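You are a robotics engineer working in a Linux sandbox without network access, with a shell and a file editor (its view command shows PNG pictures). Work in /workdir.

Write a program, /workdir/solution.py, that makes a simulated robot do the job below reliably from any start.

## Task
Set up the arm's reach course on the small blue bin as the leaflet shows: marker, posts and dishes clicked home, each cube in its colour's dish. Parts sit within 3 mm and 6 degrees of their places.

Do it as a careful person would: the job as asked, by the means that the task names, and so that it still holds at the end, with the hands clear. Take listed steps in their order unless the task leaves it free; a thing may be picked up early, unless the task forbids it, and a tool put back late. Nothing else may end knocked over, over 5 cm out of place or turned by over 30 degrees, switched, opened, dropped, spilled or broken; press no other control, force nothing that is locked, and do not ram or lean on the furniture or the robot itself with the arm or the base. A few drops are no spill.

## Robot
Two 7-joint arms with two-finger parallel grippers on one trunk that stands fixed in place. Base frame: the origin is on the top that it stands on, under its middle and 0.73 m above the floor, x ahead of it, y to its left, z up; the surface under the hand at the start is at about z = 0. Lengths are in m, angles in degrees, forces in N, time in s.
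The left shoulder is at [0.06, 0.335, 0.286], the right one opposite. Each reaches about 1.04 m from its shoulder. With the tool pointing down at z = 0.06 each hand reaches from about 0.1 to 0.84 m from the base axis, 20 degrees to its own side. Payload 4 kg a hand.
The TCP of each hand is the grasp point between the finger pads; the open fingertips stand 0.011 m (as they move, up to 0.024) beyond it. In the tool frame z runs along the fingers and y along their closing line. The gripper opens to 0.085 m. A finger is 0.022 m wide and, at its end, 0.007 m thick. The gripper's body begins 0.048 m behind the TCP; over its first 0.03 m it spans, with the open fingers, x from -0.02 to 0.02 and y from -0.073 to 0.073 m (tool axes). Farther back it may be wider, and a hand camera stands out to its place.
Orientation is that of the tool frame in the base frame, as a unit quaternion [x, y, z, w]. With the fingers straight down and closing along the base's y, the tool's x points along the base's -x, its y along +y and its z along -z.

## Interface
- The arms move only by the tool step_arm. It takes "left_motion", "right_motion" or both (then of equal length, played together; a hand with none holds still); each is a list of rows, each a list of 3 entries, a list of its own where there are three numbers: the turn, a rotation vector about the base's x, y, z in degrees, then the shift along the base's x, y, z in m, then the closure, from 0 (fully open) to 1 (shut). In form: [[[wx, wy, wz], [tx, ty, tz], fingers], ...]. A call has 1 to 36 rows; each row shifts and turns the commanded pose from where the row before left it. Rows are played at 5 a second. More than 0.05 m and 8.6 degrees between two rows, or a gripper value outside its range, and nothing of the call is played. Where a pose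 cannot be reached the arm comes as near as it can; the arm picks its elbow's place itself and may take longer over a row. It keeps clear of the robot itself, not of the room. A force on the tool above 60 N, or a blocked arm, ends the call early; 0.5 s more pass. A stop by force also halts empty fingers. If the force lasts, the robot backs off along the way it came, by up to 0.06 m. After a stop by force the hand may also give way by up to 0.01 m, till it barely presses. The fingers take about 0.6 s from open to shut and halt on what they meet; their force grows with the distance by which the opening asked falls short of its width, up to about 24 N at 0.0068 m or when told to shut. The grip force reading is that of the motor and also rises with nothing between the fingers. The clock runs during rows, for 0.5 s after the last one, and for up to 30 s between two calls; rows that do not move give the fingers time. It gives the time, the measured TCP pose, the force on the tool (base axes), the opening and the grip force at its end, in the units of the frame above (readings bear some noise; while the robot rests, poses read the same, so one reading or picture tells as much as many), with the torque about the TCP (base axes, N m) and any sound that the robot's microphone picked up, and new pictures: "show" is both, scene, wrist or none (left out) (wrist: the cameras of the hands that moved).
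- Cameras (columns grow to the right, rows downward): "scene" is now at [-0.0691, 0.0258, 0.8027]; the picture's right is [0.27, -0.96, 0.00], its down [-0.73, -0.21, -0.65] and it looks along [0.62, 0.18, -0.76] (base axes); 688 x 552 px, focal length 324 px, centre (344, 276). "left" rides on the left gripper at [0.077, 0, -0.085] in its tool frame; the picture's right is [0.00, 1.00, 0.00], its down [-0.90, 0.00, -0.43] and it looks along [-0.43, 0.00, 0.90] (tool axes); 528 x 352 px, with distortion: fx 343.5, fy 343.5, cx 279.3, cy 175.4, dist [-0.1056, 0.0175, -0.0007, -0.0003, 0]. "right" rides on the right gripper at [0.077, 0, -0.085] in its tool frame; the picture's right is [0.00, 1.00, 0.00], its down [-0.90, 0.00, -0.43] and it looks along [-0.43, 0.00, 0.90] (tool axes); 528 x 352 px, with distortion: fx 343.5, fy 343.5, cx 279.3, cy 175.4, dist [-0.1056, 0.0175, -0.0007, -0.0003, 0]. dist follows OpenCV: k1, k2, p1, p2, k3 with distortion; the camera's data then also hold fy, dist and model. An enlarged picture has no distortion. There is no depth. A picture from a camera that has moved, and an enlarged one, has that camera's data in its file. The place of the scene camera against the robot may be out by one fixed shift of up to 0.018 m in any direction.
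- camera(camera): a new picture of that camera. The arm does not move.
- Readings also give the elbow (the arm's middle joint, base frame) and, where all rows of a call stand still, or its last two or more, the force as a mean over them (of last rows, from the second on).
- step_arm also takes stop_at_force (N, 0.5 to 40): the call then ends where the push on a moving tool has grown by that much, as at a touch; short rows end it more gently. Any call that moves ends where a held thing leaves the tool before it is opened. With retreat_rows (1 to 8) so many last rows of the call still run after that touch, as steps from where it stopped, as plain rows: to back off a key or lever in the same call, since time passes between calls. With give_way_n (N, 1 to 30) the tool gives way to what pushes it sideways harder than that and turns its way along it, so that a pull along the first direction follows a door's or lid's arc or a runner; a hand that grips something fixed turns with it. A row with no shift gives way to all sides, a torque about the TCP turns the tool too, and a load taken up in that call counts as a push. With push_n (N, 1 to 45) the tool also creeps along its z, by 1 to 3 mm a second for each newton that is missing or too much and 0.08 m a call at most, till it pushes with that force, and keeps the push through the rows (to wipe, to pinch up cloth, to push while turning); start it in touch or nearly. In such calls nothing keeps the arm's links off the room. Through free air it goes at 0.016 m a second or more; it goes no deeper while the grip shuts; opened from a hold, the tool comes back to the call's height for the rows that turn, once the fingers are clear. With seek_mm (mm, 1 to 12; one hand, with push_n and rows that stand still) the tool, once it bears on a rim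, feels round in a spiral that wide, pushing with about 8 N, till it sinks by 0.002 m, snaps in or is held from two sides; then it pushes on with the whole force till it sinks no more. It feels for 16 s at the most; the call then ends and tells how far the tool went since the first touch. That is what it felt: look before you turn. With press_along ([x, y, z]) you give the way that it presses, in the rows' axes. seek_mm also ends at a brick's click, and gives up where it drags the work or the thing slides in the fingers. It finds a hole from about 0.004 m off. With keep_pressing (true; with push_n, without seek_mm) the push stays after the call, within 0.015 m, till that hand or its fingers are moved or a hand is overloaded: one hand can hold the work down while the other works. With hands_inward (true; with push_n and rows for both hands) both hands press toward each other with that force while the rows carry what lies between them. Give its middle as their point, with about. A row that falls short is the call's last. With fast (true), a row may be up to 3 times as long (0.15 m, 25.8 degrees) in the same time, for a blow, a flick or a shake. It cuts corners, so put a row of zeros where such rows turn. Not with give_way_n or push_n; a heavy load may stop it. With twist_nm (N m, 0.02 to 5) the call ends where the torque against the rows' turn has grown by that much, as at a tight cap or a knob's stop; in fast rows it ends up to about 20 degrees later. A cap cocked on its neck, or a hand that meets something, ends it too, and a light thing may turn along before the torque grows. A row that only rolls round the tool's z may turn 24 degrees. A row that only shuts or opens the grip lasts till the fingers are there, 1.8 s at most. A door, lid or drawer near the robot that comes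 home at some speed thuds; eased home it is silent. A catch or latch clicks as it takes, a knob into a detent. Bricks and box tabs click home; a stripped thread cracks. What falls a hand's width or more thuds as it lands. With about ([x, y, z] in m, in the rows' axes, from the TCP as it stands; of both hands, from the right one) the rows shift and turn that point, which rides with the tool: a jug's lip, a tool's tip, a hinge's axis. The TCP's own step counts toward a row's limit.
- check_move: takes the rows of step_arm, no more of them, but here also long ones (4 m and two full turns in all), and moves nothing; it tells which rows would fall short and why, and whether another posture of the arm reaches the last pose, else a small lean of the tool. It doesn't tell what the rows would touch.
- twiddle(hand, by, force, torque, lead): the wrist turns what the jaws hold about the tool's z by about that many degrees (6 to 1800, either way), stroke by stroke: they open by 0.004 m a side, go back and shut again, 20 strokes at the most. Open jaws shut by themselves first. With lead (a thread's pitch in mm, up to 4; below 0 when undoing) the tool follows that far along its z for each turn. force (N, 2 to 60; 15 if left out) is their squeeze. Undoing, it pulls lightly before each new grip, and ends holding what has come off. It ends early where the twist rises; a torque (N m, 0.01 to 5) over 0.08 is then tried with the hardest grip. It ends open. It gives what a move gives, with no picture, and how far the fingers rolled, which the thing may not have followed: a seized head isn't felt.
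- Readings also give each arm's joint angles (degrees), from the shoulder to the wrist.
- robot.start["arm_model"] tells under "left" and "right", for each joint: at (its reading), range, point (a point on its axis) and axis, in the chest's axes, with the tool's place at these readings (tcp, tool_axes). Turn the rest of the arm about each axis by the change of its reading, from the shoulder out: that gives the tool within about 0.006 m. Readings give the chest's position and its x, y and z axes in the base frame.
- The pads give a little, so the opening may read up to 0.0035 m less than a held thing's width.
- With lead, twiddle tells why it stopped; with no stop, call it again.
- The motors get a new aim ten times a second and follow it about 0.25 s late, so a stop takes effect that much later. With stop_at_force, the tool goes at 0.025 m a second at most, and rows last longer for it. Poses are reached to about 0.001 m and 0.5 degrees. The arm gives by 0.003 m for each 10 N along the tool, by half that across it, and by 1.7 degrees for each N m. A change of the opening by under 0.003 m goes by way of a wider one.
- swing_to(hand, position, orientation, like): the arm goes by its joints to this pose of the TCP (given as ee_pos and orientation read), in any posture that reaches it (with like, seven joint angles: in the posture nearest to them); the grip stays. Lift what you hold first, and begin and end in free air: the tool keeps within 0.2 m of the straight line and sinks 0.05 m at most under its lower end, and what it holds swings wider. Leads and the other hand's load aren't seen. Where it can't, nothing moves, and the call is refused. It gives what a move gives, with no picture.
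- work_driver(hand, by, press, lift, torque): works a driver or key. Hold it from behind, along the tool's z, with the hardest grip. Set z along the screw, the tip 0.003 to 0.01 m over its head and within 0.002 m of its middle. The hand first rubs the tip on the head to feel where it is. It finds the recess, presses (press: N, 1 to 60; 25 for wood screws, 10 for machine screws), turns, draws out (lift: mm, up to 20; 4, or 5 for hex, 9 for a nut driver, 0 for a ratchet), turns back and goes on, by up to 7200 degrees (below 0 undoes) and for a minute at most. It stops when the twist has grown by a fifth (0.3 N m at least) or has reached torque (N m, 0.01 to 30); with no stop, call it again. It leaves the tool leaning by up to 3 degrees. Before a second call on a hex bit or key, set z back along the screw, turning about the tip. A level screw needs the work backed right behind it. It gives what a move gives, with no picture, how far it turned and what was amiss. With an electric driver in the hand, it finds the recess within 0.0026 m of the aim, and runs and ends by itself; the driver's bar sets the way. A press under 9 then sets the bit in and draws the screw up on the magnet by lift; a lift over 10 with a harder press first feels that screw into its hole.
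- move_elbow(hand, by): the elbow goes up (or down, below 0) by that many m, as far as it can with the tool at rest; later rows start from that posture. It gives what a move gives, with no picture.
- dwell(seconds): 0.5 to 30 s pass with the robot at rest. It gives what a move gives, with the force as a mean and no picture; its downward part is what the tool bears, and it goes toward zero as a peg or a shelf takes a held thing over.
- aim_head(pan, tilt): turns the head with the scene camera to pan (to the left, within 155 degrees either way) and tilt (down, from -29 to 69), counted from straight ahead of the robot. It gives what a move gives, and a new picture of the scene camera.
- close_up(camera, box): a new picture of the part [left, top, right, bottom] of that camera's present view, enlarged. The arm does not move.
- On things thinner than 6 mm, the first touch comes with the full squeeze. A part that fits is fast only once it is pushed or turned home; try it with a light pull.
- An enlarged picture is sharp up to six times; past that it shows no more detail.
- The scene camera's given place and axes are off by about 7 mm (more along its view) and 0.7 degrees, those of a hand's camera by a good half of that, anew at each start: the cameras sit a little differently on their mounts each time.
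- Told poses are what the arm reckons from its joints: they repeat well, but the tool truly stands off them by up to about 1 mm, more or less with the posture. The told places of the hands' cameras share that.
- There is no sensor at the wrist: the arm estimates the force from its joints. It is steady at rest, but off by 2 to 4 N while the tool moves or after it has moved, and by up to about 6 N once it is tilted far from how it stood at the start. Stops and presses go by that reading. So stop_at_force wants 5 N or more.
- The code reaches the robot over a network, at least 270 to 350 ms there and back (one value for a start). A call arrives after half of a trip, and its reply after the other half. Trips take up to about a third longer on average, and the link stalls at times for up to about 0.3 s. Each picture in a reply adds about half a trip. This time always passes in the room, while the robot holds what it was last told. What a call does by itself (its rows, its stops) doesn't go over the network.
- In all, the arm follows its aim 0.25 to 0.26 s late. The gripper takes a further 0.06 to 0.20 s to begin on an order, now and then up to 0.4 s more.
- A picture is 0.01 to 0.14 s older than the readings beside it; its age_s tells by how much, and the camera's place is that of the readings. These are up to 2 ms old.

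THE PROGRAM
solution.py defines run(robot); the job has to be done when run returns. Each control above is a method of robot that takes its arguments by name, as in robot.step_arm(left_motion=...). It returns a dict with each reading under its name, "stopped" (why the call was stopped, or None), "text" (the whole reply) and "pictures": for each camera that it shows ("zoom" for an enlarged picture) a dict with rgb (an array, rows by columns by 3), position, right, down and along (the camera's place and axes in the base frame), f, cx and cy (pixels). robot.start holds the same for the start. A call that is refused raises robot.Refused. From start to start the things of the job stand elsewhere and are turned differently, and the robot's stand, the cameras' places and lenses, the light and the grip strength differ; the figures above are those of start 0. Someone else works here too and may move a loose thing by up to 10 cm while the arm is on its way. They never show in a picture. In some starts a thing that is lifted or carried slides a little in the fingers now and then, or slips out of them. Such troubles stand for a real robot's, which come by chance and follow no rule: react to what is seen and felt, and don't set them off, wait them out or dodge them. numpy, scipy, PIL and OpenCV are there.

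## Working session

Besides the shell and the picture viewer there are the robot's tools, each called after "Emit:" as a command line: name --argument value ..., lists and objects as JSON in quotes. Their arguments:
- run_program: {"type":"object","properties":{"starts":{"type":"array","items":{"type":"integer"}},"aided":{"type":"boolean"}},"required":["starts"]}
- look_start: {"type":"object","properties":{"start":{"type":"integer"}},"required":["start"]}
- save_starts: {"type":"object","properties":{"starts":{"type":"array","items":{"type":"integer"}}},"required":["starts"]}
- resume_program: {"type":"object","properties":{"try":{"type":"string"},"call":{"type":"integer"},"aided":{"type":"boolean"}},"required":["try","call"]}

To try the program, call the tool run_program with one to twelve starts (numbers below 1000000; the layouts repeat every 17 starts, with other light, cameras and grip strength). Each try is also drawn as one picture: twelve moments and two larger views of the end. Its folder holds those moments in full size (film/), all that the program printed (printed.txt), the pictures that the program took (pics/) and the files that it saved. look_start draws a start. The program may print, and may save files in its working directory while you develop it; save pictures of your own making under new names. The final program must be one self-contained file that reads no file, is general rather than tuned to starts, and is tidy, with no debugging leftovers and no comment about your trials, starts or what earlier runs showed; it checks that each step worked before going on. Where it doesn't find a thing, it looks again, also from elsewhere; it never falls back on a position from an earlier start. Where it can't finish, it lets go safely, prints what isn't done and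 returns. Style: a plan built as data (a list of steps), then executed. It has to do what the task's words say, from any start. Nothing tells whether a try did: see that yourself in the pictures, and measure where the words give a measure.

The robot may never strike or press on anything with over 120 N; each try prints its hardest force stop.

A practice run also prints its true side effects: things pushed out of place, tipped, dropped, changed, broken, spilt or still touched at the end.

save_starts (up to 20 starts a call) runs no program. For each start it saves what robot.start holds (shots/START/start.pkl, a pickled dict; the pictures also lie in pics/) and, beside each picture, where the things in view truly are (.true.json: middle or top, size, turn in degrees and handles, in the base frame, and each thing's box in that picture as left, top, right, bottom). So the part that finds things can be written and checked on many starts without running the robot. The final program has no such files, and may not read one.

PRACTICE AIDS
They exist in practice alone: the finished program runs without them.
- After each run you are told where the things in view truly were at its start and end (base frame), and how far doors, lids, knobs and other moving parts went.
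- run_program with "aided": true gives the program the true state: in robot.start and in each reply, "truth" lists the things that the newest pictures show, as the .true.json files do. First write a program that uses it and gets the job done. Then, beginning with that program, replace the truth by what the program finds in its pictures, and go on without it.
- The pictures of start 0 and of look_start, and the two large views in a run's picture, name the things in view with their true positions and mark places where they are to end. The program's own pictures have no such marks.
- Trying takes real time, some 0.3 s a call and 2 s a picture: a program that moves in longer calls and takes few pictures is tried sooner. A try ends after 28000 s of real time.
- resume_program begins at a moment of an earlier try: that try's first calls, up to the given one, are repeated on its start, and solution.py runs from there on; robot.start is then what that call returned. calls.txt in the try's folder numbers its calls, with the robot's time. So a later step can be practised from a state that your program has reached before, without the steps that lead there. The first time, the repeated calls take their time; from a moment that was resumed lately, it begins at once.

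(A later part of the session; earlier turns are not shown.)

```bash
cd /workdir; cat src/40_move.py
```

```text
# ---------------------------------------------------------------- moving

class Hands:
    """Works one arm at a time while the other is parked, and knows what the fingers hold."""

    def __init__(self, robot, world):
        self.robot, self.world = robot, world
        self.state = robot.start
        self.arms = [Arm(robot.start, side) for side in ("left", "right")]
        world.arm_bases = [Obstacle(Round((0, 0.34, 0.05)), make_pose(place=(*arm.shoulder[:2], 0)), 0.008, False)
                           for arm in self.arms]
        self.closure = 0.0
        self.held = None
        self.grip = None

    def call(self, control, **arguments):
        before, reply = self.tool, getattr(self.robot, control)(**arguments)
        self.state = {**self.state, "heard": None, "stopped": None, **reply}
        part, heard = self.held, str(self.state["heard"])
        if part is not None and ("snap" in heard or "pop" in heard):
            part.seated = heard.rfind("snap") > heard.rfind("pop")
        if part is not None and self.opening < 0.004:
            self.held = None
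            part.lose(before @ self.grip)
            raise Setback(f"the {part.name} slipped out of the fingers")
        return reply

    def joints(self, arm=None):
        return np.radians(self.state[f"{(arm or self.arm).side}_joint angles"])

    @property
    def tool(self):
        rotation = Rotation.from_quat(self.state[f"{self.arm.side}_orientation"])
        return make_pose(rotation.as_matrix(), self.state[f"{self.arm.side}_ee_pos"] - self.sag)

    @property
    def sag(self):
        """How much higher the tool's place reads than it is."""
        return self.arm.mount[6] * UP

    @property
    def opening(self):
        return min(self.state[f"{self.arm.side}_grip_width"], FULL_OPENING)

    def balls(self):
        """The balls of the hand and of what it holds."""
        load = [] if self.held is None else [load_balls(self.held, self.grip)]
        return np.concatenate([finger_balls(self.opening), body_balls(self.opening), *load])

    def present_move(self):
        """The grip on what is held, as a move that still lacks a place."""
        return Move(0, self.arm, self.tool, self.grip, jaws_for(max(self.held.width, self.opening)), None)

    def select(self, arm):
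        """Makes this the working arm. It keeps clear of the other as that stands, the other of it as parked."""
        other, = (each for each in self.arms if each is not arm)
        for mover, idle, joints in ((arm, other, self.joints(other)[None]), (other, arm, arm.parked)):
            centres, radii = idle.balls(joints, body_balls(FULL_OPENING)[::2])
            mover.other_arm = Obstacle(Balls(centres[0], radii), np.eye(4), 0.02, False)
        self.arm = arm
        self.closure = 1 - self.opening / FULL_OPENING

    def park(self):
        if np.linalg.norm(self.tool[:3, 3] - self.arm.parking[:3, 3]) > 0.02:
            self.travel(self.arm.parking)

    def step(self, rows, **options):
        return self.call("step_arm", **{f"{self.arm.side}_motion": rows}, **options)

    def still(self, count=1):
        return [[[0, 0, 0], [0, 0, 0], self.closure]] * count

    def set_opening(self, opening):
        self.closure = float(np.clip(1 - opening / FULL_OPENING, 0, 1))
        self.step(self.still())

    def glide(self, *targets, touch=None, pace=0.015):
        """Goes in straight lines through the targets. With touch (N) it tells whether that force stopped it."""
        rows, start = [], self.tool
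        for target in targets:
            spin = Rotation.from_matrix(target[:3, :3] @ start[:3, :3].T).as_rotvec(degrees=True)
            shift = target[:3, 3] - start[:3, 3]
            count = int(max(np.linalg.norm(shift) / pace, np.linalg.norm(spin) / 4)) + 1
            rows += [[(spin / count).tolist(), (shift / count).tolist(), self.closure]] * count
            start = target
        self.step(rows[:36], **({"stop_at_force": touch} if touch else {}))
        return bool(self.state["stopped"])

    def reach(self, *targets, touch=None):
        """Like glide, where nothing should be in the way."""
        self.glide(*targets, touch=touch)
        if np.linalg.norm(self.tool[:3, 3] - targets[-1][:3, 3]) > 0.005:
            raise Setback("the hand was stopped on its way")

    def push(self, place, force):
        """Goes slowly down to a place and beyond it till the force is reached."""
        target = shifted(place, -(0.009 + 0.0006 * force) * UP)
        if not self.glide(target, touch=force, pace=0.002 if force > FEEL else 0.001):
            self.step([[[0, 0, 0], (self.tool - target)[:3, 3].tolist(), self.closure]])

    def withdraw(self):
        """Goes up and back to the hover pose."""
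        self.glide(*approach(self.tool)[[2, -1]])

    def travel(self, target):
        if not self.find_way(target):
            raise Setback("the arm found no way")

    def find_way(self, target):
        """Swings to a pose in free air, around what is in the way. Tells whether there was a way."""
        goal, barred = self.arm.inverse(target[None])[0][0], []
        while len(barred) < 6:
            obstacles = self.world.obstacles(self.arm, without=self.held)
            route = Router(self.arm, obstacles, self.balls(), self.joints(), goal, barred).route()
            if route is None:
                break
            try:
                for leg in zip(route, route[1:]):
                    for joints in np.linspace(*leg, int(np.abs(leg[1] - leg[0]).max() / 1.8) + 2)[1:]:
                        pose = target if np.allclose(joints, goal) else self.arm.forward(joints[None])[0][0]
                        self.swing(pose, joints)
                return True
            except self.robot.Refused:
                barred.append(leg)
        return False

    def swing(self, pose, joints):
        self.call("swing_to", hand=self.arm.side, position=(pose[:3, 3] + self.sag).tolist(),
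                  orientation=Rotation.from_matrix(pose[:3, :3]).as_quat().tolist(), like=np.degrees(joints).tolist())
        if np.linalg.norm(self.tool[:3, 3] - pose[:3, 3]) > 0.02:
            raise Setback("the arm was stopped on its way")

    def look(self):
        picture = self.call("camera", camera=self.arm.side)["pictures"][self.arm.side]
        self.arm.casts.append(grey_balance(picture["rgb"]))
        view = View(picture, self.arm.mount, np.median(self.arm.casts, 0))
        for corners in hand_hulls(self.opening):
            view.cover(to_world(self.tool, corners))
        return view

    def look_at(self, target, distance, points, weights=None, earlier=(), facing=UP):
        """Goes to a good view of the points around target and takes it; None where there is none."""
        weights = np.ones(len(points)) if weights is None else weights
        pose = best_view(self.arm, self.world, self.balls(), self.joints(), target, distance, points, weights,
                         earlier, facing)
        return self.look() if pose is not None and self.find_way(pose) else None
```

```bash
cd /workdir; cat src/20_see.py
```

```text
# ---------------------------------------------------------------- seeing

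def sample(image, pixels):
    """The image's values at pixel places of any shape."""
    flat = np.float32(pixels).reshape(-1, 2)
    padded = np.resize(flat, (-(-len(flat) // 1024), 1024, 2))
    values = cv2.remap(image, padded, None, cv2.INTER_LINEAR, borderMode=cv2.BORDER_REPLICATE)
    return values.reshape((-1,) + image.shape[2:])[:len(flat)].reshape(pixels.shape[:-1] + image.shape[2:])


def blur(image, sigma):
    """Gaussian blur; a wide one is done at a smaller size."""
    if sigma < 8:
        return cv2.GaussianBlur(image, (0, 0), sigma)
    small = cv2.resize(image, None, fx=3 / sigma, fy=3 / sigma, interpolation=cv2.INTER_AREA)
    return cv2.resize(cv2.GaussianBlur(small, (0, 0), 3), image.shape[1::-1], interpolation=cv2.INTER_LINEAR)


def peaks(image, apart, least, most):
    """The (column, row) of the highest local maxima, the highest first."""
    size = int(apart) * 2 + 1
    rows, columns = np.nonzero((image >= cv2.dilate(image, np.ones((size, size)))) & (image > least))
    found = []
    for k in np.argsort(-image[rows, columns])[:50 * most]:
        if all(np.hypot(columns[k] - column, rows[k] - row) > apart for column, row in found):
            found.append((columns[k], rows[k]))
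    return np.array(found[:most], int).reshape(-1, 2)


def grey_balance(rgb):
    """The colour cast, from the nearly grey pixels."""
    pixels = rgb[::3, ::3].reshape(-1, 3) + 4.0
    top = pixels.max(1)
    grey = pixels[(pixels.min(1) > 0.72 * top) & (top > 55) & (top < 245)]
    return np.median(grey / grey.mean(1, keepdims=True), 0) if len(grey) > 200 else np.ones(3)


def hue_gap(hue, colour):
    return np.abs((hue - colour.hue + 180) % 360 - 180)


def likeness(hsv, colour):
    """How much each pixel looks like the colour, from 0 to 1."""
    hue, saturation, value = np.moveaxis(hsv, -1, 0)
    return (ramp(hue_gap(hue, colour), 1.5 * colour.tolerance, 0.6 * colour.tolerance) * ramp(value, 14, 26)
            * ramp(saturation, colour.faint, colour.full) * ramp(saturation, colour.strong + 0.1, colour.strong))


class View:
    """A picture and its camera. Mount is the camera's offset from its told pose: shift, turn and the arm's sag."""

    def __init__(self, picture, mount=np.zeros(7), cast=None):
        self.cast = grey_balance(picture["rgb"]) if cast is None else cast
        self.rgb = np.float32((picture["rgb"] + 4.0) / self.cast)
        self.size = np.array(self.rgb.shape[1::-1])
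        self.focal = picture["f"]
        self.centre = np.array([picture["cx"], picture["cy"]])
        self.lens = np.array(picture.get("dist", np.zeros(5)), float)
        self.told = make_pose(np.stack([picture[k] for k in ("right", "down", "along")], 1), picture["position"])
        self.hsv = cv2.cvtColor(blur(self.rgb, 0.7), cv2.COLOR_RGB2HSV)
        self.glare = blur(np.float32(picture["rgb"].max(2) > 242), 0.7)
        self.exposure = blur(np.float32(picture["rgb"].max(2)), 0.7)
        self.free = np.ones(self.rgb.shape[:2], np.float32)
        self.set_mount(mount)

    def set_mount(self, mount):
        offset = make_pose(Rotation.from_rotvec(mount[3:6]).as_matrix(), mount[:3])
        self.camera = shifted(self.told @ offset, -mount[6] * UP)
        self.eye = self.camera[:3, 3]

    def project(self, points):
        x, y, depth = np.moveaxis(to_local(self.camera, points), -1, 0)
        depth = np.maximum(depth, 1e-3)
        x, y = x / depth, y / depth
        k1, k2, p1, p2 = self.lens[:4]
        square = np.minimum(x * x + y * y, 2.5)
        radial = 1 + square * (k1 + k2 * square)
        return np.stack([x * radial + 2 * p1 * x * y + p2 * (square + 2 * x * x),
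                         y * radial + 2 * p2 * x * y + p1 * (square + 2 * y * y)], -1) * self.focal + self.centre

    def on_level(self, pixels, height):
        """Where the pixels' rays meet a level plane."""
        flat = (np.reshape(pixels, (-1, 1, 2)) - self.centre) / self.focal
        flat = cv2.undistortPoints(flat, np.eye(3), self.lens)[:, 0]
        rays = np.column_stack([flat, np.ones(len(flat))]) @ self.camera[:3, :3].T
        points = self.eye + rays * ((height - self.eye[2]) / np.minimum(rays[:, 2], -1e-3))[:, None]
        return points.reshape(np.shape(pixels)[:-1] + (3,))

    def cover(self, points):
        """Marks the pixels as blocked that lie within the hull of the points."""
        cv2.fillConvexPoly(self.free, cv2.convexHull(np.int32(self.project(points).round())), 0)

    def shows(self, pixels, border=2):
        return ((pixels >= border) & (pixels <= self.size - 1 - border)).all(-1) & (sample(self.free, pixels) > 0.5)

    def scale(self, point):
        """Pixels for each m at a point."""
        return self.focal / max(to_local(self.camera, point)[2], 0.05)

    def mask(self, colour, scale):
        """Where the colour shows. White is what outshines its surroundings; glare takes on the colour beside it."""
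        if colour is not WHITE:
            like = np.float32(likeness(self.hsv, colour))
            return np.maximum(like, self.glare * (0.3 + 0.7 * ramp(blur(like, 0.006 * scale), 0.02, 0.12)))
        _, saturation, value = np.moveaxis(self.hsv, -1, 0)
        shrink = min(1.0, 400 / scale)
        small = cv2.resize(np.uint8(np.minimum(value, 255)), None, fx=shrink, fy=shrink, interpolation=cv2.INTER_AREA)
        around = cv2.resize(cv2.medianBlur(small, int(0.04 * scale * shrink) * 2 + 1), value.shape[::-1]) + 1.0
        white = np.float32(ramp(value / around, 1.03, 1.25) * ramp(saturation, 0.24, 0.13))
        disc = cv2.getStructuringElement(cv2.MORPH_ELLIPSE, (int(0.0045 * scale) * 2 + 1,) * 2)
        return cv2.morphologyEx(white, cv2.MORPH_CLOSE, disc)


def find_rings(view, around, half):
    """The middles of the plate's ringed holes within half (x, y) of a level pose, as pixels of the view."""
    step = max(0.0003, 0.6 / view.scale(around[:3, 3]))
    x, y = np.meshgrid(*(np.arange(-h, h, step) for h in half))
    pixels = view.project(to_world(around, np.stack([x, y, 0 * x], -1)))
    flat = sample(np.ascontiguousarray(view.rgb.min(2)), pixels)
    reach = int(0.0105 / step)
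    radius = np.hypot(*np.mgrid[-reach:reach + 1, -reach:reach + 1]) * step
    ring = np.float32(ramp(radius, 0.0050, 0.0060) - 0.7 * ramp(radius, 0.0075, 0.0085))
    match = cv2.matchTemplate(flat, ring, cv2.TM_CCOEFF_NORMED)
    whole = cv2.erode(np.uint8(view.shows(pixels)), np.uint8(radius < 0.009))[reach:-reach, reach:-reach]
    found = []
    for column, row in peaks(match * whole, 0.015 / step, 0.68, 25):
        patch = match[max(row - 1, 0):row + 2, max(column - 1, 0):column + 2]
        if patch.shape == (3, 3):
            fine = [(line[0] - line[2]) / min(2 * (line[0] - 2 * line[1] + line[2]), -1e-9)
                    for line in (patch[1], patch[:, 1])]
            found.append([*((np.array([column, row]) + np.clip(fine, -1, 1) + reach) * step - half), 0])
    return view.project(to_world(around, np.reshape(found, (-1, 3))))


def find_plate(view, near):
    """The plate's pose from its holes and its stripe, or None."""
    pixels = find_rings(view, level_pose(*near[:2], PLATE_TOP, 0), np.array([0.24, 0.24]))
    if len(pixels) < 7:
        return None
    rings = view.on_level(pixels, PLATE_TOP)
    yellow = likeness(view.hsv, PLASTIC["yellow"])
    best, best_score = None, 0
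    for ring, hole in itertools.product(rings[:8], HOLES):
        rotations = turn("z", np.radians(np.arange(0, 360, 2)))
        poses = make_pose(rotations, ring - rotations @ hole)
        misses = np.linalg.norm(to_world(poses, HOLES)[:, :, None] - rings, axis=-1).min(2)
        holes = ramp(misses, 0.012, 0.002).sum(1)
        striped = sample(yellow, view.project(to_world(poses, STRIPE[4:-4:3]))).mean(1)
        scores = np.where((holes > 6) & (striped > 0.25), holes + 3 * striped, 0)
        if scores.max() > best_score:
            best, best_score = poses[scores.argmax()], scores.max()
    return best


def match_holes(view, plate):
    """The holes (plate frame) that the view shows and their pixels, given the plate's pose within 2 cm."""
    pixels = find_rings(view, plate, np.array([0.080, 0.127]))
    if not len(pixels):
        return HOLES[:0], pixels
    rings = to_local(plate, view.on_level(pixels, plate[2, 3]))
    holes = HOLES[cdist(rings, HOLES).argmin(1)]
    offsets = rings - holes
    agree = np.linalg.norm(offsets - np.median(offsets, 0), axis=1) < 0.006
    return holes[agree], pixels[agree]


def adjust(sightings, plate, with_mount=False):
    """Fits the plate's pose to (view, holes, pixels) sightings, and the camera's mount too if asked."""
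    start = np.concatenate([plate[:2, 3], [yaw_of(plate)], np.zeros(7 * with_mount)])
    leeway = np.array([1, 1, 0.05] + [0.01] * 3 + [0.02] * 3 + [0.0003] if with_mount else [1, 1, 0.01])

    def misses(values):
        pose, found = level_pose(*values[:2], PLATE_TOP, values[2]), []
        for view, holes, pixels in sightings:
            if with_mount:
                view.set_mount(values[3:])
            found.append((view.project(to_world(pose, holes)) - pixels).ravel())
        return np.concatenate(found)

    def misfit(values):
        errors = misses(values) / 0.4
        return np.concatenate([(values - start) / leeway, errors / (1 + errors ** 2 / 4) ** 0.25])

    values = least_squares(misfit, start, x_scale=0.001).x
    return level_pose(*values[:2], PLATE_TOP, values[2]), values[3:], np.median(np.abs(misses(values)))


def find_leaflet(view):
    """The leaflet's pose and a score, from its three black drawings of the plate."""
    drawings = [(-0.133, 0.194, -0.21), (0.001, 0.062, -0.21), (0.136, 0.067, 0.0)]
    inner = [(x, y, 0) for x in (-0.018, 0, 0.018) for y in (-0.024, -0.008, 0.012, 0.032)]
    outer = [(x, y, 0) for x in (-0.041, 0.041) for y in (-0.034, -0.012, 0.010, 0.034)]
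    dark, bright = (Easel.on_sheet([to_world(level_pose(x, y, 0, lean), spots)[:, :2] for x, y, lean in drawings])
                    for spots in (inner, outer))
    light = np.log(view.rgb.mean(2))
    smooth = blur(light, 1.5)

    def score(values):
        poses = level_pose(values[:, 0], values[:, 1], 0, values[:, 2])
        total = 0
        for inside, outside in zip(dark, bright):
            pixels = view.project(to_world(poses, np.concatenate([inside, outside])))
            shade = sample(smooth, pixels)
            low, high = shade[:, :len(inside)], shade[:, len(inside):]
            contrast = high.mean(1) - low.mean(1) - high.std(1) - 0.5 * low.std(1)
            total = total + np.tanh(np.maximum(contrast, 0)) * view.shows(pixels).all(1)
        return total * (((view.eye - poses[:, :3, 3]) * poses[:, :3, 1]).sum(1) < 0)

    size = 0.022 * view.focal / 0.5
    yaws = np.radians(np.arange(0, 360, 4))
    guesses = [np.zeros((1, 3))]
    for pixel in peaks(blur(light, 2 * size) - blur(light, 0.6 * size), size, 0.08, 25):
        for middle in dark.mean(1):
            places = view.on_level(pixel, middle[2]) - turn("z", yaws) @ middle
            guesses.append(np.column_stack([places[:, :2], yaws]))
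    guesses = np.concatenate(guesses)
    random = np.random.default_rng(0)
    for spread in (0.012, 0.008, 0.005, 0.003, 0.002):
        kept = guesses[np.argsort(-score(guesses))[:25]]
        guesses = np.concatenate([kept] + [kept + random.normal(0, spread, kept.shape) * (1, 1, 6) for _ in range(60)])
    scores = score(guesses)
    x, y, yaw = guesses[scores.argmax()]
    return level_pose(x, y, 0, yaw), scores.max()


# Score tells how well the shape fits; alone, how surely it is this part: it shows in full and its colour ends at
# its outline. Tint goes from 0, where it has another part's colour, to 1.
Sighting = namedtuple("Sighting", "pose score alone tint", defaults=(0.0, 0.0, 0.5))
Outline = namedtuple("Outline", "points normals rim")


class Fitter:
    """Fits a part's shape to a view: by its colour's outline first, then by the edges."""

    # Brightness and two colour differences, the latter weighted up since shadows have none.
    CHANNELS = np.float32([[0.33, 0.34, 0.33], [1.2, -1.2, 0], [0.6, 0.6, -1.2]])
    # From coarse to fine: how far to each side of the outline the picture is probed, and the weight of the edges.
    STAGES = ((0.006, 0), (0.004, 0), (0.0025, 0.5), (0.0015, 1), (0.001, 1), (0.0006, 1))

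    def __init__(self, view, part, near, obstacles=()):
        self.view, self.part, self.obstacles = view, part, obstacles
        self.scale = view.scale(near)
        self.like = np.float32(view.mask(part.colour, self.scale))
        self.channels = blur(view.rgb @ self.CHANNELS.T, 0.7)
        self.random = np.random.default_rng(0)

    def outline(self, pose):
        """The visible edge points, their normals in the picture, and which lie on the body's rim."""
        shape, view = self.part.shape, self.view
        eye = to_local(pose, view.eye)
        points, directions, body = shape.edges(eye)
        pixels = view.project(to_world(pose, points))
        along = unit(view.project(to_world(pose, points + 1e-4 * directions)) - pixels)
        normals = along[:, ::-1] * (1, -1)
        normals *= np.where(((pixels - pixels[body].mean(0)) * normals).sum(1) < 0, -1, 1)[:, None]
        inset = (normals @ pixels[body].T).max(1) - (normals * pixels).sum(1)
        seen = ~hidden([Obstacle(shape, np.eye(4), 0, False)], points, eye, 0.0001) & view.shows(pixels)
        return Outline(points[seen], normals[seen], (body & (inset < 0.0004 * self.scale))[seen])

    def uncovered(self, pose):
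        outline = self.outline(pose)
        if not self.obstacles or not len(outline.points):
            return outline
        clear = ~hidden(self.obstacles, to_world(pose, outline.points), self.view.eye, 0.0015)
        return Outline(*(values[clear] for values in outline))

    def contrast(self, pixels, normals, step):
        ahead, behind = (sample(self.channels, pixels + sign * step * normals) for sign in (1, -1))
        return np.linalg.norm(ahead - behind, axis=-1) / (ahead[..., 0] + behind[..., 0] + 30) * 2

    def colour_step(self, pixels, outline, step):
        """The mean likeness just inside the body's rim, and just outside it."""
        pixels, normals = pixels[..., outline.rim, :], outline.normals[outline.rim]
        inward = min(step, 0.6 * self.part.shape.radius * self.scale)
        return [sample(self.like, pixels + np.multiply.outer(np.array([0.4, 1.0]) * far, normals).reshape(
            (2,) + (1,) * (pixels.ndim - 2) + normals.shape)).mean((0, -1)) for far in (-inward, step)]

    def tint(self, pixels):
        """How clearly the pixels have the part's hue rather than another of the kit. Very bright ones don't tell."""
        colour, palette = self.part.colour, (PAPER if self.part.kind == "cube" else PLASTIC).values()
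        if colour not in palette:
            return 1.0
        hsv = cv2.cvtColor(sample(self.view.rgb, pixels), cv2.COLOR_RGB2HSV)
        telling = (np.any([likeness(hsv, other) > 0.3 for other in palette], 0)
                   & (sample(self.view.exposure, pixels) < 220) & self.view.shows(pixels))
        if not telling.any():
            return 0.5
        off = {other: np.median(hue_gap(hsv[telling][:, 0], other)) for other in palette}
        lead = -off.pop(colour) + min(off.values())
        return 0.5 + np.clip(lead / 20, -0.5, 0.5) * ramp(telling.mean(), 0.005, 0.04)

    def end_marks(self, pose):
        """How clearly the edges show that tell a pegged part's ends apart: its peg and the rings on its top."""
        points, normals, _ = self.uncovered(pose)
        telling = (np.hypot(*points.T[:2]) < self.part.shape.radius - 0.001) & (points[:, 2] <= self.part.shape.high)
        if not telling.any():
            return 0.0
        contrast = self.contrast(self.view.project(to_world(pose, points[telling])), normals[telling], 1)
        return (contrast / (contrast + 0.15)).sum() / (telling.sum() + 3)

    def refit(self, start, spread, **frame):
        """Like fit, but a pose close to start holds unless one farther off is clearly better."""
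        close = self.fit(start, np.array(spread) / 3, self.STAGES[3:], **frame)
        far = close if close.score > 0.9 else self.fit(start, spread, self.STAGES, **frame)
        return far if far.score > close.score + 0.05 else close

    def fit(self, start, spread, stages, axes=np.eye(3), pivot=None):
        """The best pose near start. Spread is how far it may be off: shifts (m), then turns (degrees)."""
        pivot = self.part.shape.middle if pivot is None else pivot
        spread = np.array(spread) * np.repeat([1, np.pi / 180], 3)
        basis = np.diag(spread)[spread > 0]

        def posed(values):
            change = np.atleast_2d(values) @ basis
            rotations = Rotation.from_rotvec(change[:, 3:] @ axes.T).as_matrix() @ start[:3, :3]
            return make_pose(rotations, to_world(start, pivot) + change[:, :3] @ axes.T - rotations @ pivot)

        values, scatter = np.zeros(len(basis)), np.eye(len(basis))
        for step, edge_weight in stages:
            outline = (self.outline if step > 0.003 else self.uncovered)(posed(values)[0])
            if outline.rim.sum() < 8:
                return Sighting(start)
            trials = self.random.multivariate_normal(values, scatter, 70 * len(basis))
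            pixels = self.view.project(to_world(posed(trials), outline.points))
            inside, outside = self.colour_step(pixels, outline, max(step, 0.0012) * self.scale + 1)
            scores = inside - outside
            if edge_weight:
                contrast = self.contrast(pixels, outline.normals, max(0.6 * step * self.scale, 1))
                scores = scores + edge_weight * (contrast / (contrast + 0.15)).mean(1)
            if step == 0.004 and scores.max() < 0.2:
                return Sighting(start)
            best = trials[np.argsort(0.003 * (trials ** 2).sum(1) - scores)[:7 * len(basis)]]
            values, scatter = best.mean(0), 1.3 * np.cov(best.T) + 0.08 * scatter

        for reach in (0.0010, 0.0007, 0.0005):
            outline = self.uncovered(posed(values)[0])
            if outline.rim.sum() < 8:
                return Sighting(start)
            pixels = self.view.project(to_world(posed(np.vstack([values, values + 1e-3 * np.eye(len(basis))])),
                                                outline.points))
            slopes = ((pixels[1:] - pixels[0]) * outline.normals).sum(-1).T / 1e-3
            offsets, strength = self.nearest_edges(pixels[0], outline.normals, reach * self.scale + 1.5)
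            noise = 0.0002 * self.scale + 0.3
            change = np.zeros(len(basis))
            for _ in range(5):
                weights = strength / (1 + ((offsets - slopes @ change) / noise) ** 2) / (2 * noise ** 2)
                change = np.linalg.solve(slopes.T * weights @ slopes + np.eye(len(basis)),
                                         slopes.T * weights @ offsets - values)
            values = values + change
        tolerance = (0.0009 if self.part.kind in ("cube", "holder") else 0.0004) * self.scale + 0.6
        support = np.mean(strength * (np.abs(offsets - slopes @ change) < tolerance))
        pose = posed(values)[0]
        rim, normals = pixels[0][outline.rim], outline.normals[outline.rim]
        middle = self.view.project(to_world(pose, self.part.shape.middle))
        inside = np.mean([sample(self.like, rim + share * (middle - rim)) for share in (0.2, 0.4, 0.65)], 0)
        outside = np.mean([sample(self.like, rim + (far * self.scale + 1.5) * normals) for far in (0.002, 0.005)], 0)
        ending = ramp(outside / (inside.mean() + 1e-6), 0.7, 0.3).mean()
        share = len(outline.points) / max(len(self.outline(pose).points), 1)
        whole = self.view.shows(self.view.project(to_world(pose, self.part.shape.edges(UP)[0]))).mean()
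        tint = self.tint(np.linspace(rim, middle[None], 14)[1:-2])
        score = support * ramp(inside.mean(), -0.1, 0.7) * ramp(share * whole, 0.2, 0.5) * ramp(tint, 0.2, 0.45)
        alone = ramp(share * whole, 0.3, 0.75) * ramp(ending, 0.4, 0.85) * ramp(tint, 0.2, 0.7)
        return Sighting(pose, score, alone, tint)

    def nearest_edges(self, pixels, normals, reach):
        """For each pixel the offset of the clearest edge along its normal, and how clear that is (0 to 1)."""
        steps = np.linspace(-reach, reach, 21)
        probes = pixels[:, None] + steps[:, None] * normals[:, None]
        ahead, behind = (sample(self.channels, probes + sign * normals[:, None]) for sign in (1, -1))
        profile = np.linalg.norm(ahead - behind, axis=-1)
        before, middle, after = profile[:, :-2], profile[:, 1:-1], profile[:, 2:]
        crest = np.sqrt(middle) * (middle >= before) * (middle >= after) * (1 - 0.5 * (steps[1:-1] / reach) ** 2)
        pick = np.arange(len(pixels)), crest.argmax(1)
        fine = (before - after)[pick] / np.minimum(2 * (before - 2 * middle + after)[pick], -1e-6)
        contrast = 2 * middle[pick] / ((ahead + behind)[:, 1:-1, 0][pick] + 30)
        offsets = steps[1:-1][pick[1]] + np.clip(fine, -0.5, 0.5) * (steps[1] - steps[0])
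        return offsets, ramp(contrast, 0.03, 0.10) * (crest[pick] > 0)


def resting_pose(shape, rotation, footing):
    """The pose of a shape that touches the floor in this orientation, with its middle over a footing on it."""
    height = -((shape.edges(UP)[0] - shape.middle) @ rotation[2]).min()
    return make_pose(rotation, footing + height * UP - rotation @ shape.middle)


def tilted(tilts, step):
    """Rotations that tilt a thing by each of the angles toward every side, step apart (degrees)."""
    return [turn("z", np.radians(side)) @ turn("y", np.radians(tilt))
            for tilt in tilts for side in range(0, 360 if tilt % 180 else 1, step)]


def stance_rotations(part, stance):
    """The orientations from which a part is fitted that is "upright", "lying" or "propped" on something."""
    if stance == "lying":
        return tilted(LYING[part.kind], 45)
    if stance == "propped":
        return tilted({"cube": (0, 28), "post": (70, 110)}.get(part.kind, (0, 25, 65, 115, 155, 180)), 45)
    yaws = {"holder": range(0, 180, 15), "cube": range(0, 90, 30)}.get(part.kind, [0])
    return turn("z", np.radians(yaws))


def freedom(part, pose, propped, shifts, angle):
    """The spread and the axes for fitting a loose part. Unless it is propped, it only slides and turns on the level."""
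    symmetric = isinstance(part.shape, Round)
    if propped:
        return dict(spread=(*shifts, angle, angle, 0 if symmetric else angle), axes=pose[:3, :3])
    spins = symmetric and abs(pose[2, 2]) > 0.99
    return dict(spread=(*shifts[:2], 0, 0, 0, 0 if spins else angle), axes=turn("z", yaw_of(pose)))


def colour_patches(fitter, world):
    """The pixels where a part's colour gathers, but for those on the known things of that colour."""
    view, part, colour = fitter.view, fitter.part, fitter.part.name.split()[0]
    size = min(part.shape.radius, 0.02) * fitter.scale
    like = fitter.like * view.free
    pixels = peaks(blur(like, 0.6 * size) - 0.7 * blur(like, 2.0 * size), 1.5 * size, 0.12, 14)
    twins = [to_world(twin.pose, twin.shape.edges(UP)[0]) for twin in world.parts.values()
             if twin is not part and twin.name.startswith(colour) and (twin.home or twin.score > CERTAIN)]
    for twin in twins + [to_world(world.plate, STRIPE)] * (colour == "yellow"):
        outline = cv2.convexHull(np.float32(view.project(twin)))
        pixels = [pixel for pixel in pixels if cv2.pointPolygonTest(outline, np.float32(pixel), True) < -2]
    return pixels


def footings(fitter, world, pixels, stance):
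    """The spots on which a part that shows at one of the pixels may rest."""
    view, part, holder = fitter.view, fitter.part, fitter.part is world.holder
    for pixel, floor in itertools.product(pixels, (0,) if holder else (0, HOLDER_TOP, LID_FLOOR, PLATE_TOP)):
        sunk = PEG * (part.pegged and stance == "upright" and floor in (HOLDER_TOP, PLATE_TOP))
        height = {"upright": part.shape.middle[2] - sunk, "lying": part.shape.radius, "propped": 0.022}[stance]
        middle = view.on_level(pixel, floor + height)
        if ((holder or world.floor(middle) == floor) and np.linalg.norm(middle - world.plate[:3, 3]) < 0.6
                and not hidden(fitter.obstacles, middle, view.eye, 0.006)
                and all(np.linalg.norm(middle - place) > 0.03 for place in part.ruled_out)):
            yield np.append(middle[:2], floor - sunk + 0.005 * (stance == "propped"))


def spot(view, world, part, obstacles):
    """The best sighting of a loose part anywhere in a view, and whether it is propped on something."""
    fitter = Fitter(view, part, view.on_level(view.size / 2, 0.03), obstacles)
    pixels = colour_patches(fitter, world)
    best, best_propped, certain = Sighting(None), False, False
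    for stance, trust, tries in (("upright", 1, 5), ("lying", 0.9, 4), ("propped", 0.75, 2 * part.strayed)):
        propped = stance == "propped"
        spread = ((0.005, 0.04), 8) if part is world.holder else ([0.008 if propped else 0.005] * 3, 20)
        for footing in itertools.islice(footings(fitter, world, pixels, stance), tries):
            if certain or best.score > 0.9 * trust:
                break
            for rotation in stance_rotations(part, stance):
                start = resting_pose(part.shape, rotation, footing)
                seen = fitter.fit(start, stages=Fitter.STAGES, **freedom(part, start, propped, *spread))
                score = seen.score * seen.alone
                if trust * score > best.score:
                    best, best_propped, certain = seen._replace(score=trust * score), propped, score > CERTAIN
    return best, best_propped


def visible_share(view, part, pose, obstacles):
    corners = to_world(pose, part.shape.edges(UP)[0][::3])
    return (view.shows(view.project(corners)) & ~hidden(obstacles, corners, view.eye, 0.002)).mean()


def follow(view, world, part, obstacles):
    """A new sighting of a loose part near its known pose.

    One with a peg may be end for end where it lies, and in a hole or on top of the board where it stands.
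    """
    fitter, floor = Fitter(view, part, part.middle, obstacles), world.floor(part.middle)
    upright = part.pose[2, 2] > 0.9 and not part.propped
    leeway = freedom(part, part.pose, part.propped, [0.004] * 3, 6)
    if upright and floor == PLATE_TOP:
        leeway = dict(spread=(0.002, 0.002, 0.001, 2, 2, 6 * (part.kind == "cube")))
    seen = fitter.refit(part.pose, **leeway)
    if part.pegged and upright:
        sight = (view.eye - part.middle) / (view.eye - part.middle)[2]
        for level, sunk in STANDS:
            rise = level - sunk - part.pose[2, 3]
            if 0.003 < abs(rise) < 0.02 and world.floor(part.middle + rise * sight) == level:
                other = fitter.refit(shifted(seen.pose, (level - sunk - seen.pose[2, 3]) * sight), **leeway)
                seen = other if other.score > seen.score + 0.02 else seen
    if part.pegged and abs(part.pose[2, 2]) < 0.5:
        if fitter.end_marks(part.flipped(seen.pose)) > fitter.end_marks(seen.pose) + 0.02:
            return seen._replace(pose=part.flipped(seen.pose))
    return seen


def seated_fit(view, world, part, obstacles):
    """A sighting of a part at its place, where it can only be off by the play that its seat leaves."""
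    start = world.landing(part)
    fitter = Fitter(view, part, start[:3, 3], obstacles)
    if part.pegged:
        return fitter.refit(start, (0.0003, 0.0003, 0, 2.5, 2.5, 0), pivot=PEG * UP)
    start = shifted(start, np.clip((part.pose - start)[:3, 3], -0.005, 0.005) * (1, 1, 0))
    if part.kind == "dish":
        return fitter.refit(start, (0.002, 0.002, 0, 1.5, 1.5, 0), pivot=PIN * UP)
    flat = fitter.refit(start, (0.002, 0.002, 0, 0, 0, 4))
    perched = flat if flat.score > 0.7 else fitter.refit(shifted(start, 0.003 * UP), (0.004, 0.004, 0.002, 8, 8, 6))
    return perched if perched.score > flat.score + 0.15 else flat


def held_fit(view, part, pose, spread):
    """A sighting of a held part. Spread counts across the fingers' closing line, along it, and upward."""
    axes = turn("z", np.arctan2(-pose[0, 1], pose[1, 1]))
    return Fitter(view, part, to_world(pose, part.shape.middle)).refit(pose, spread, axes=axes)
```

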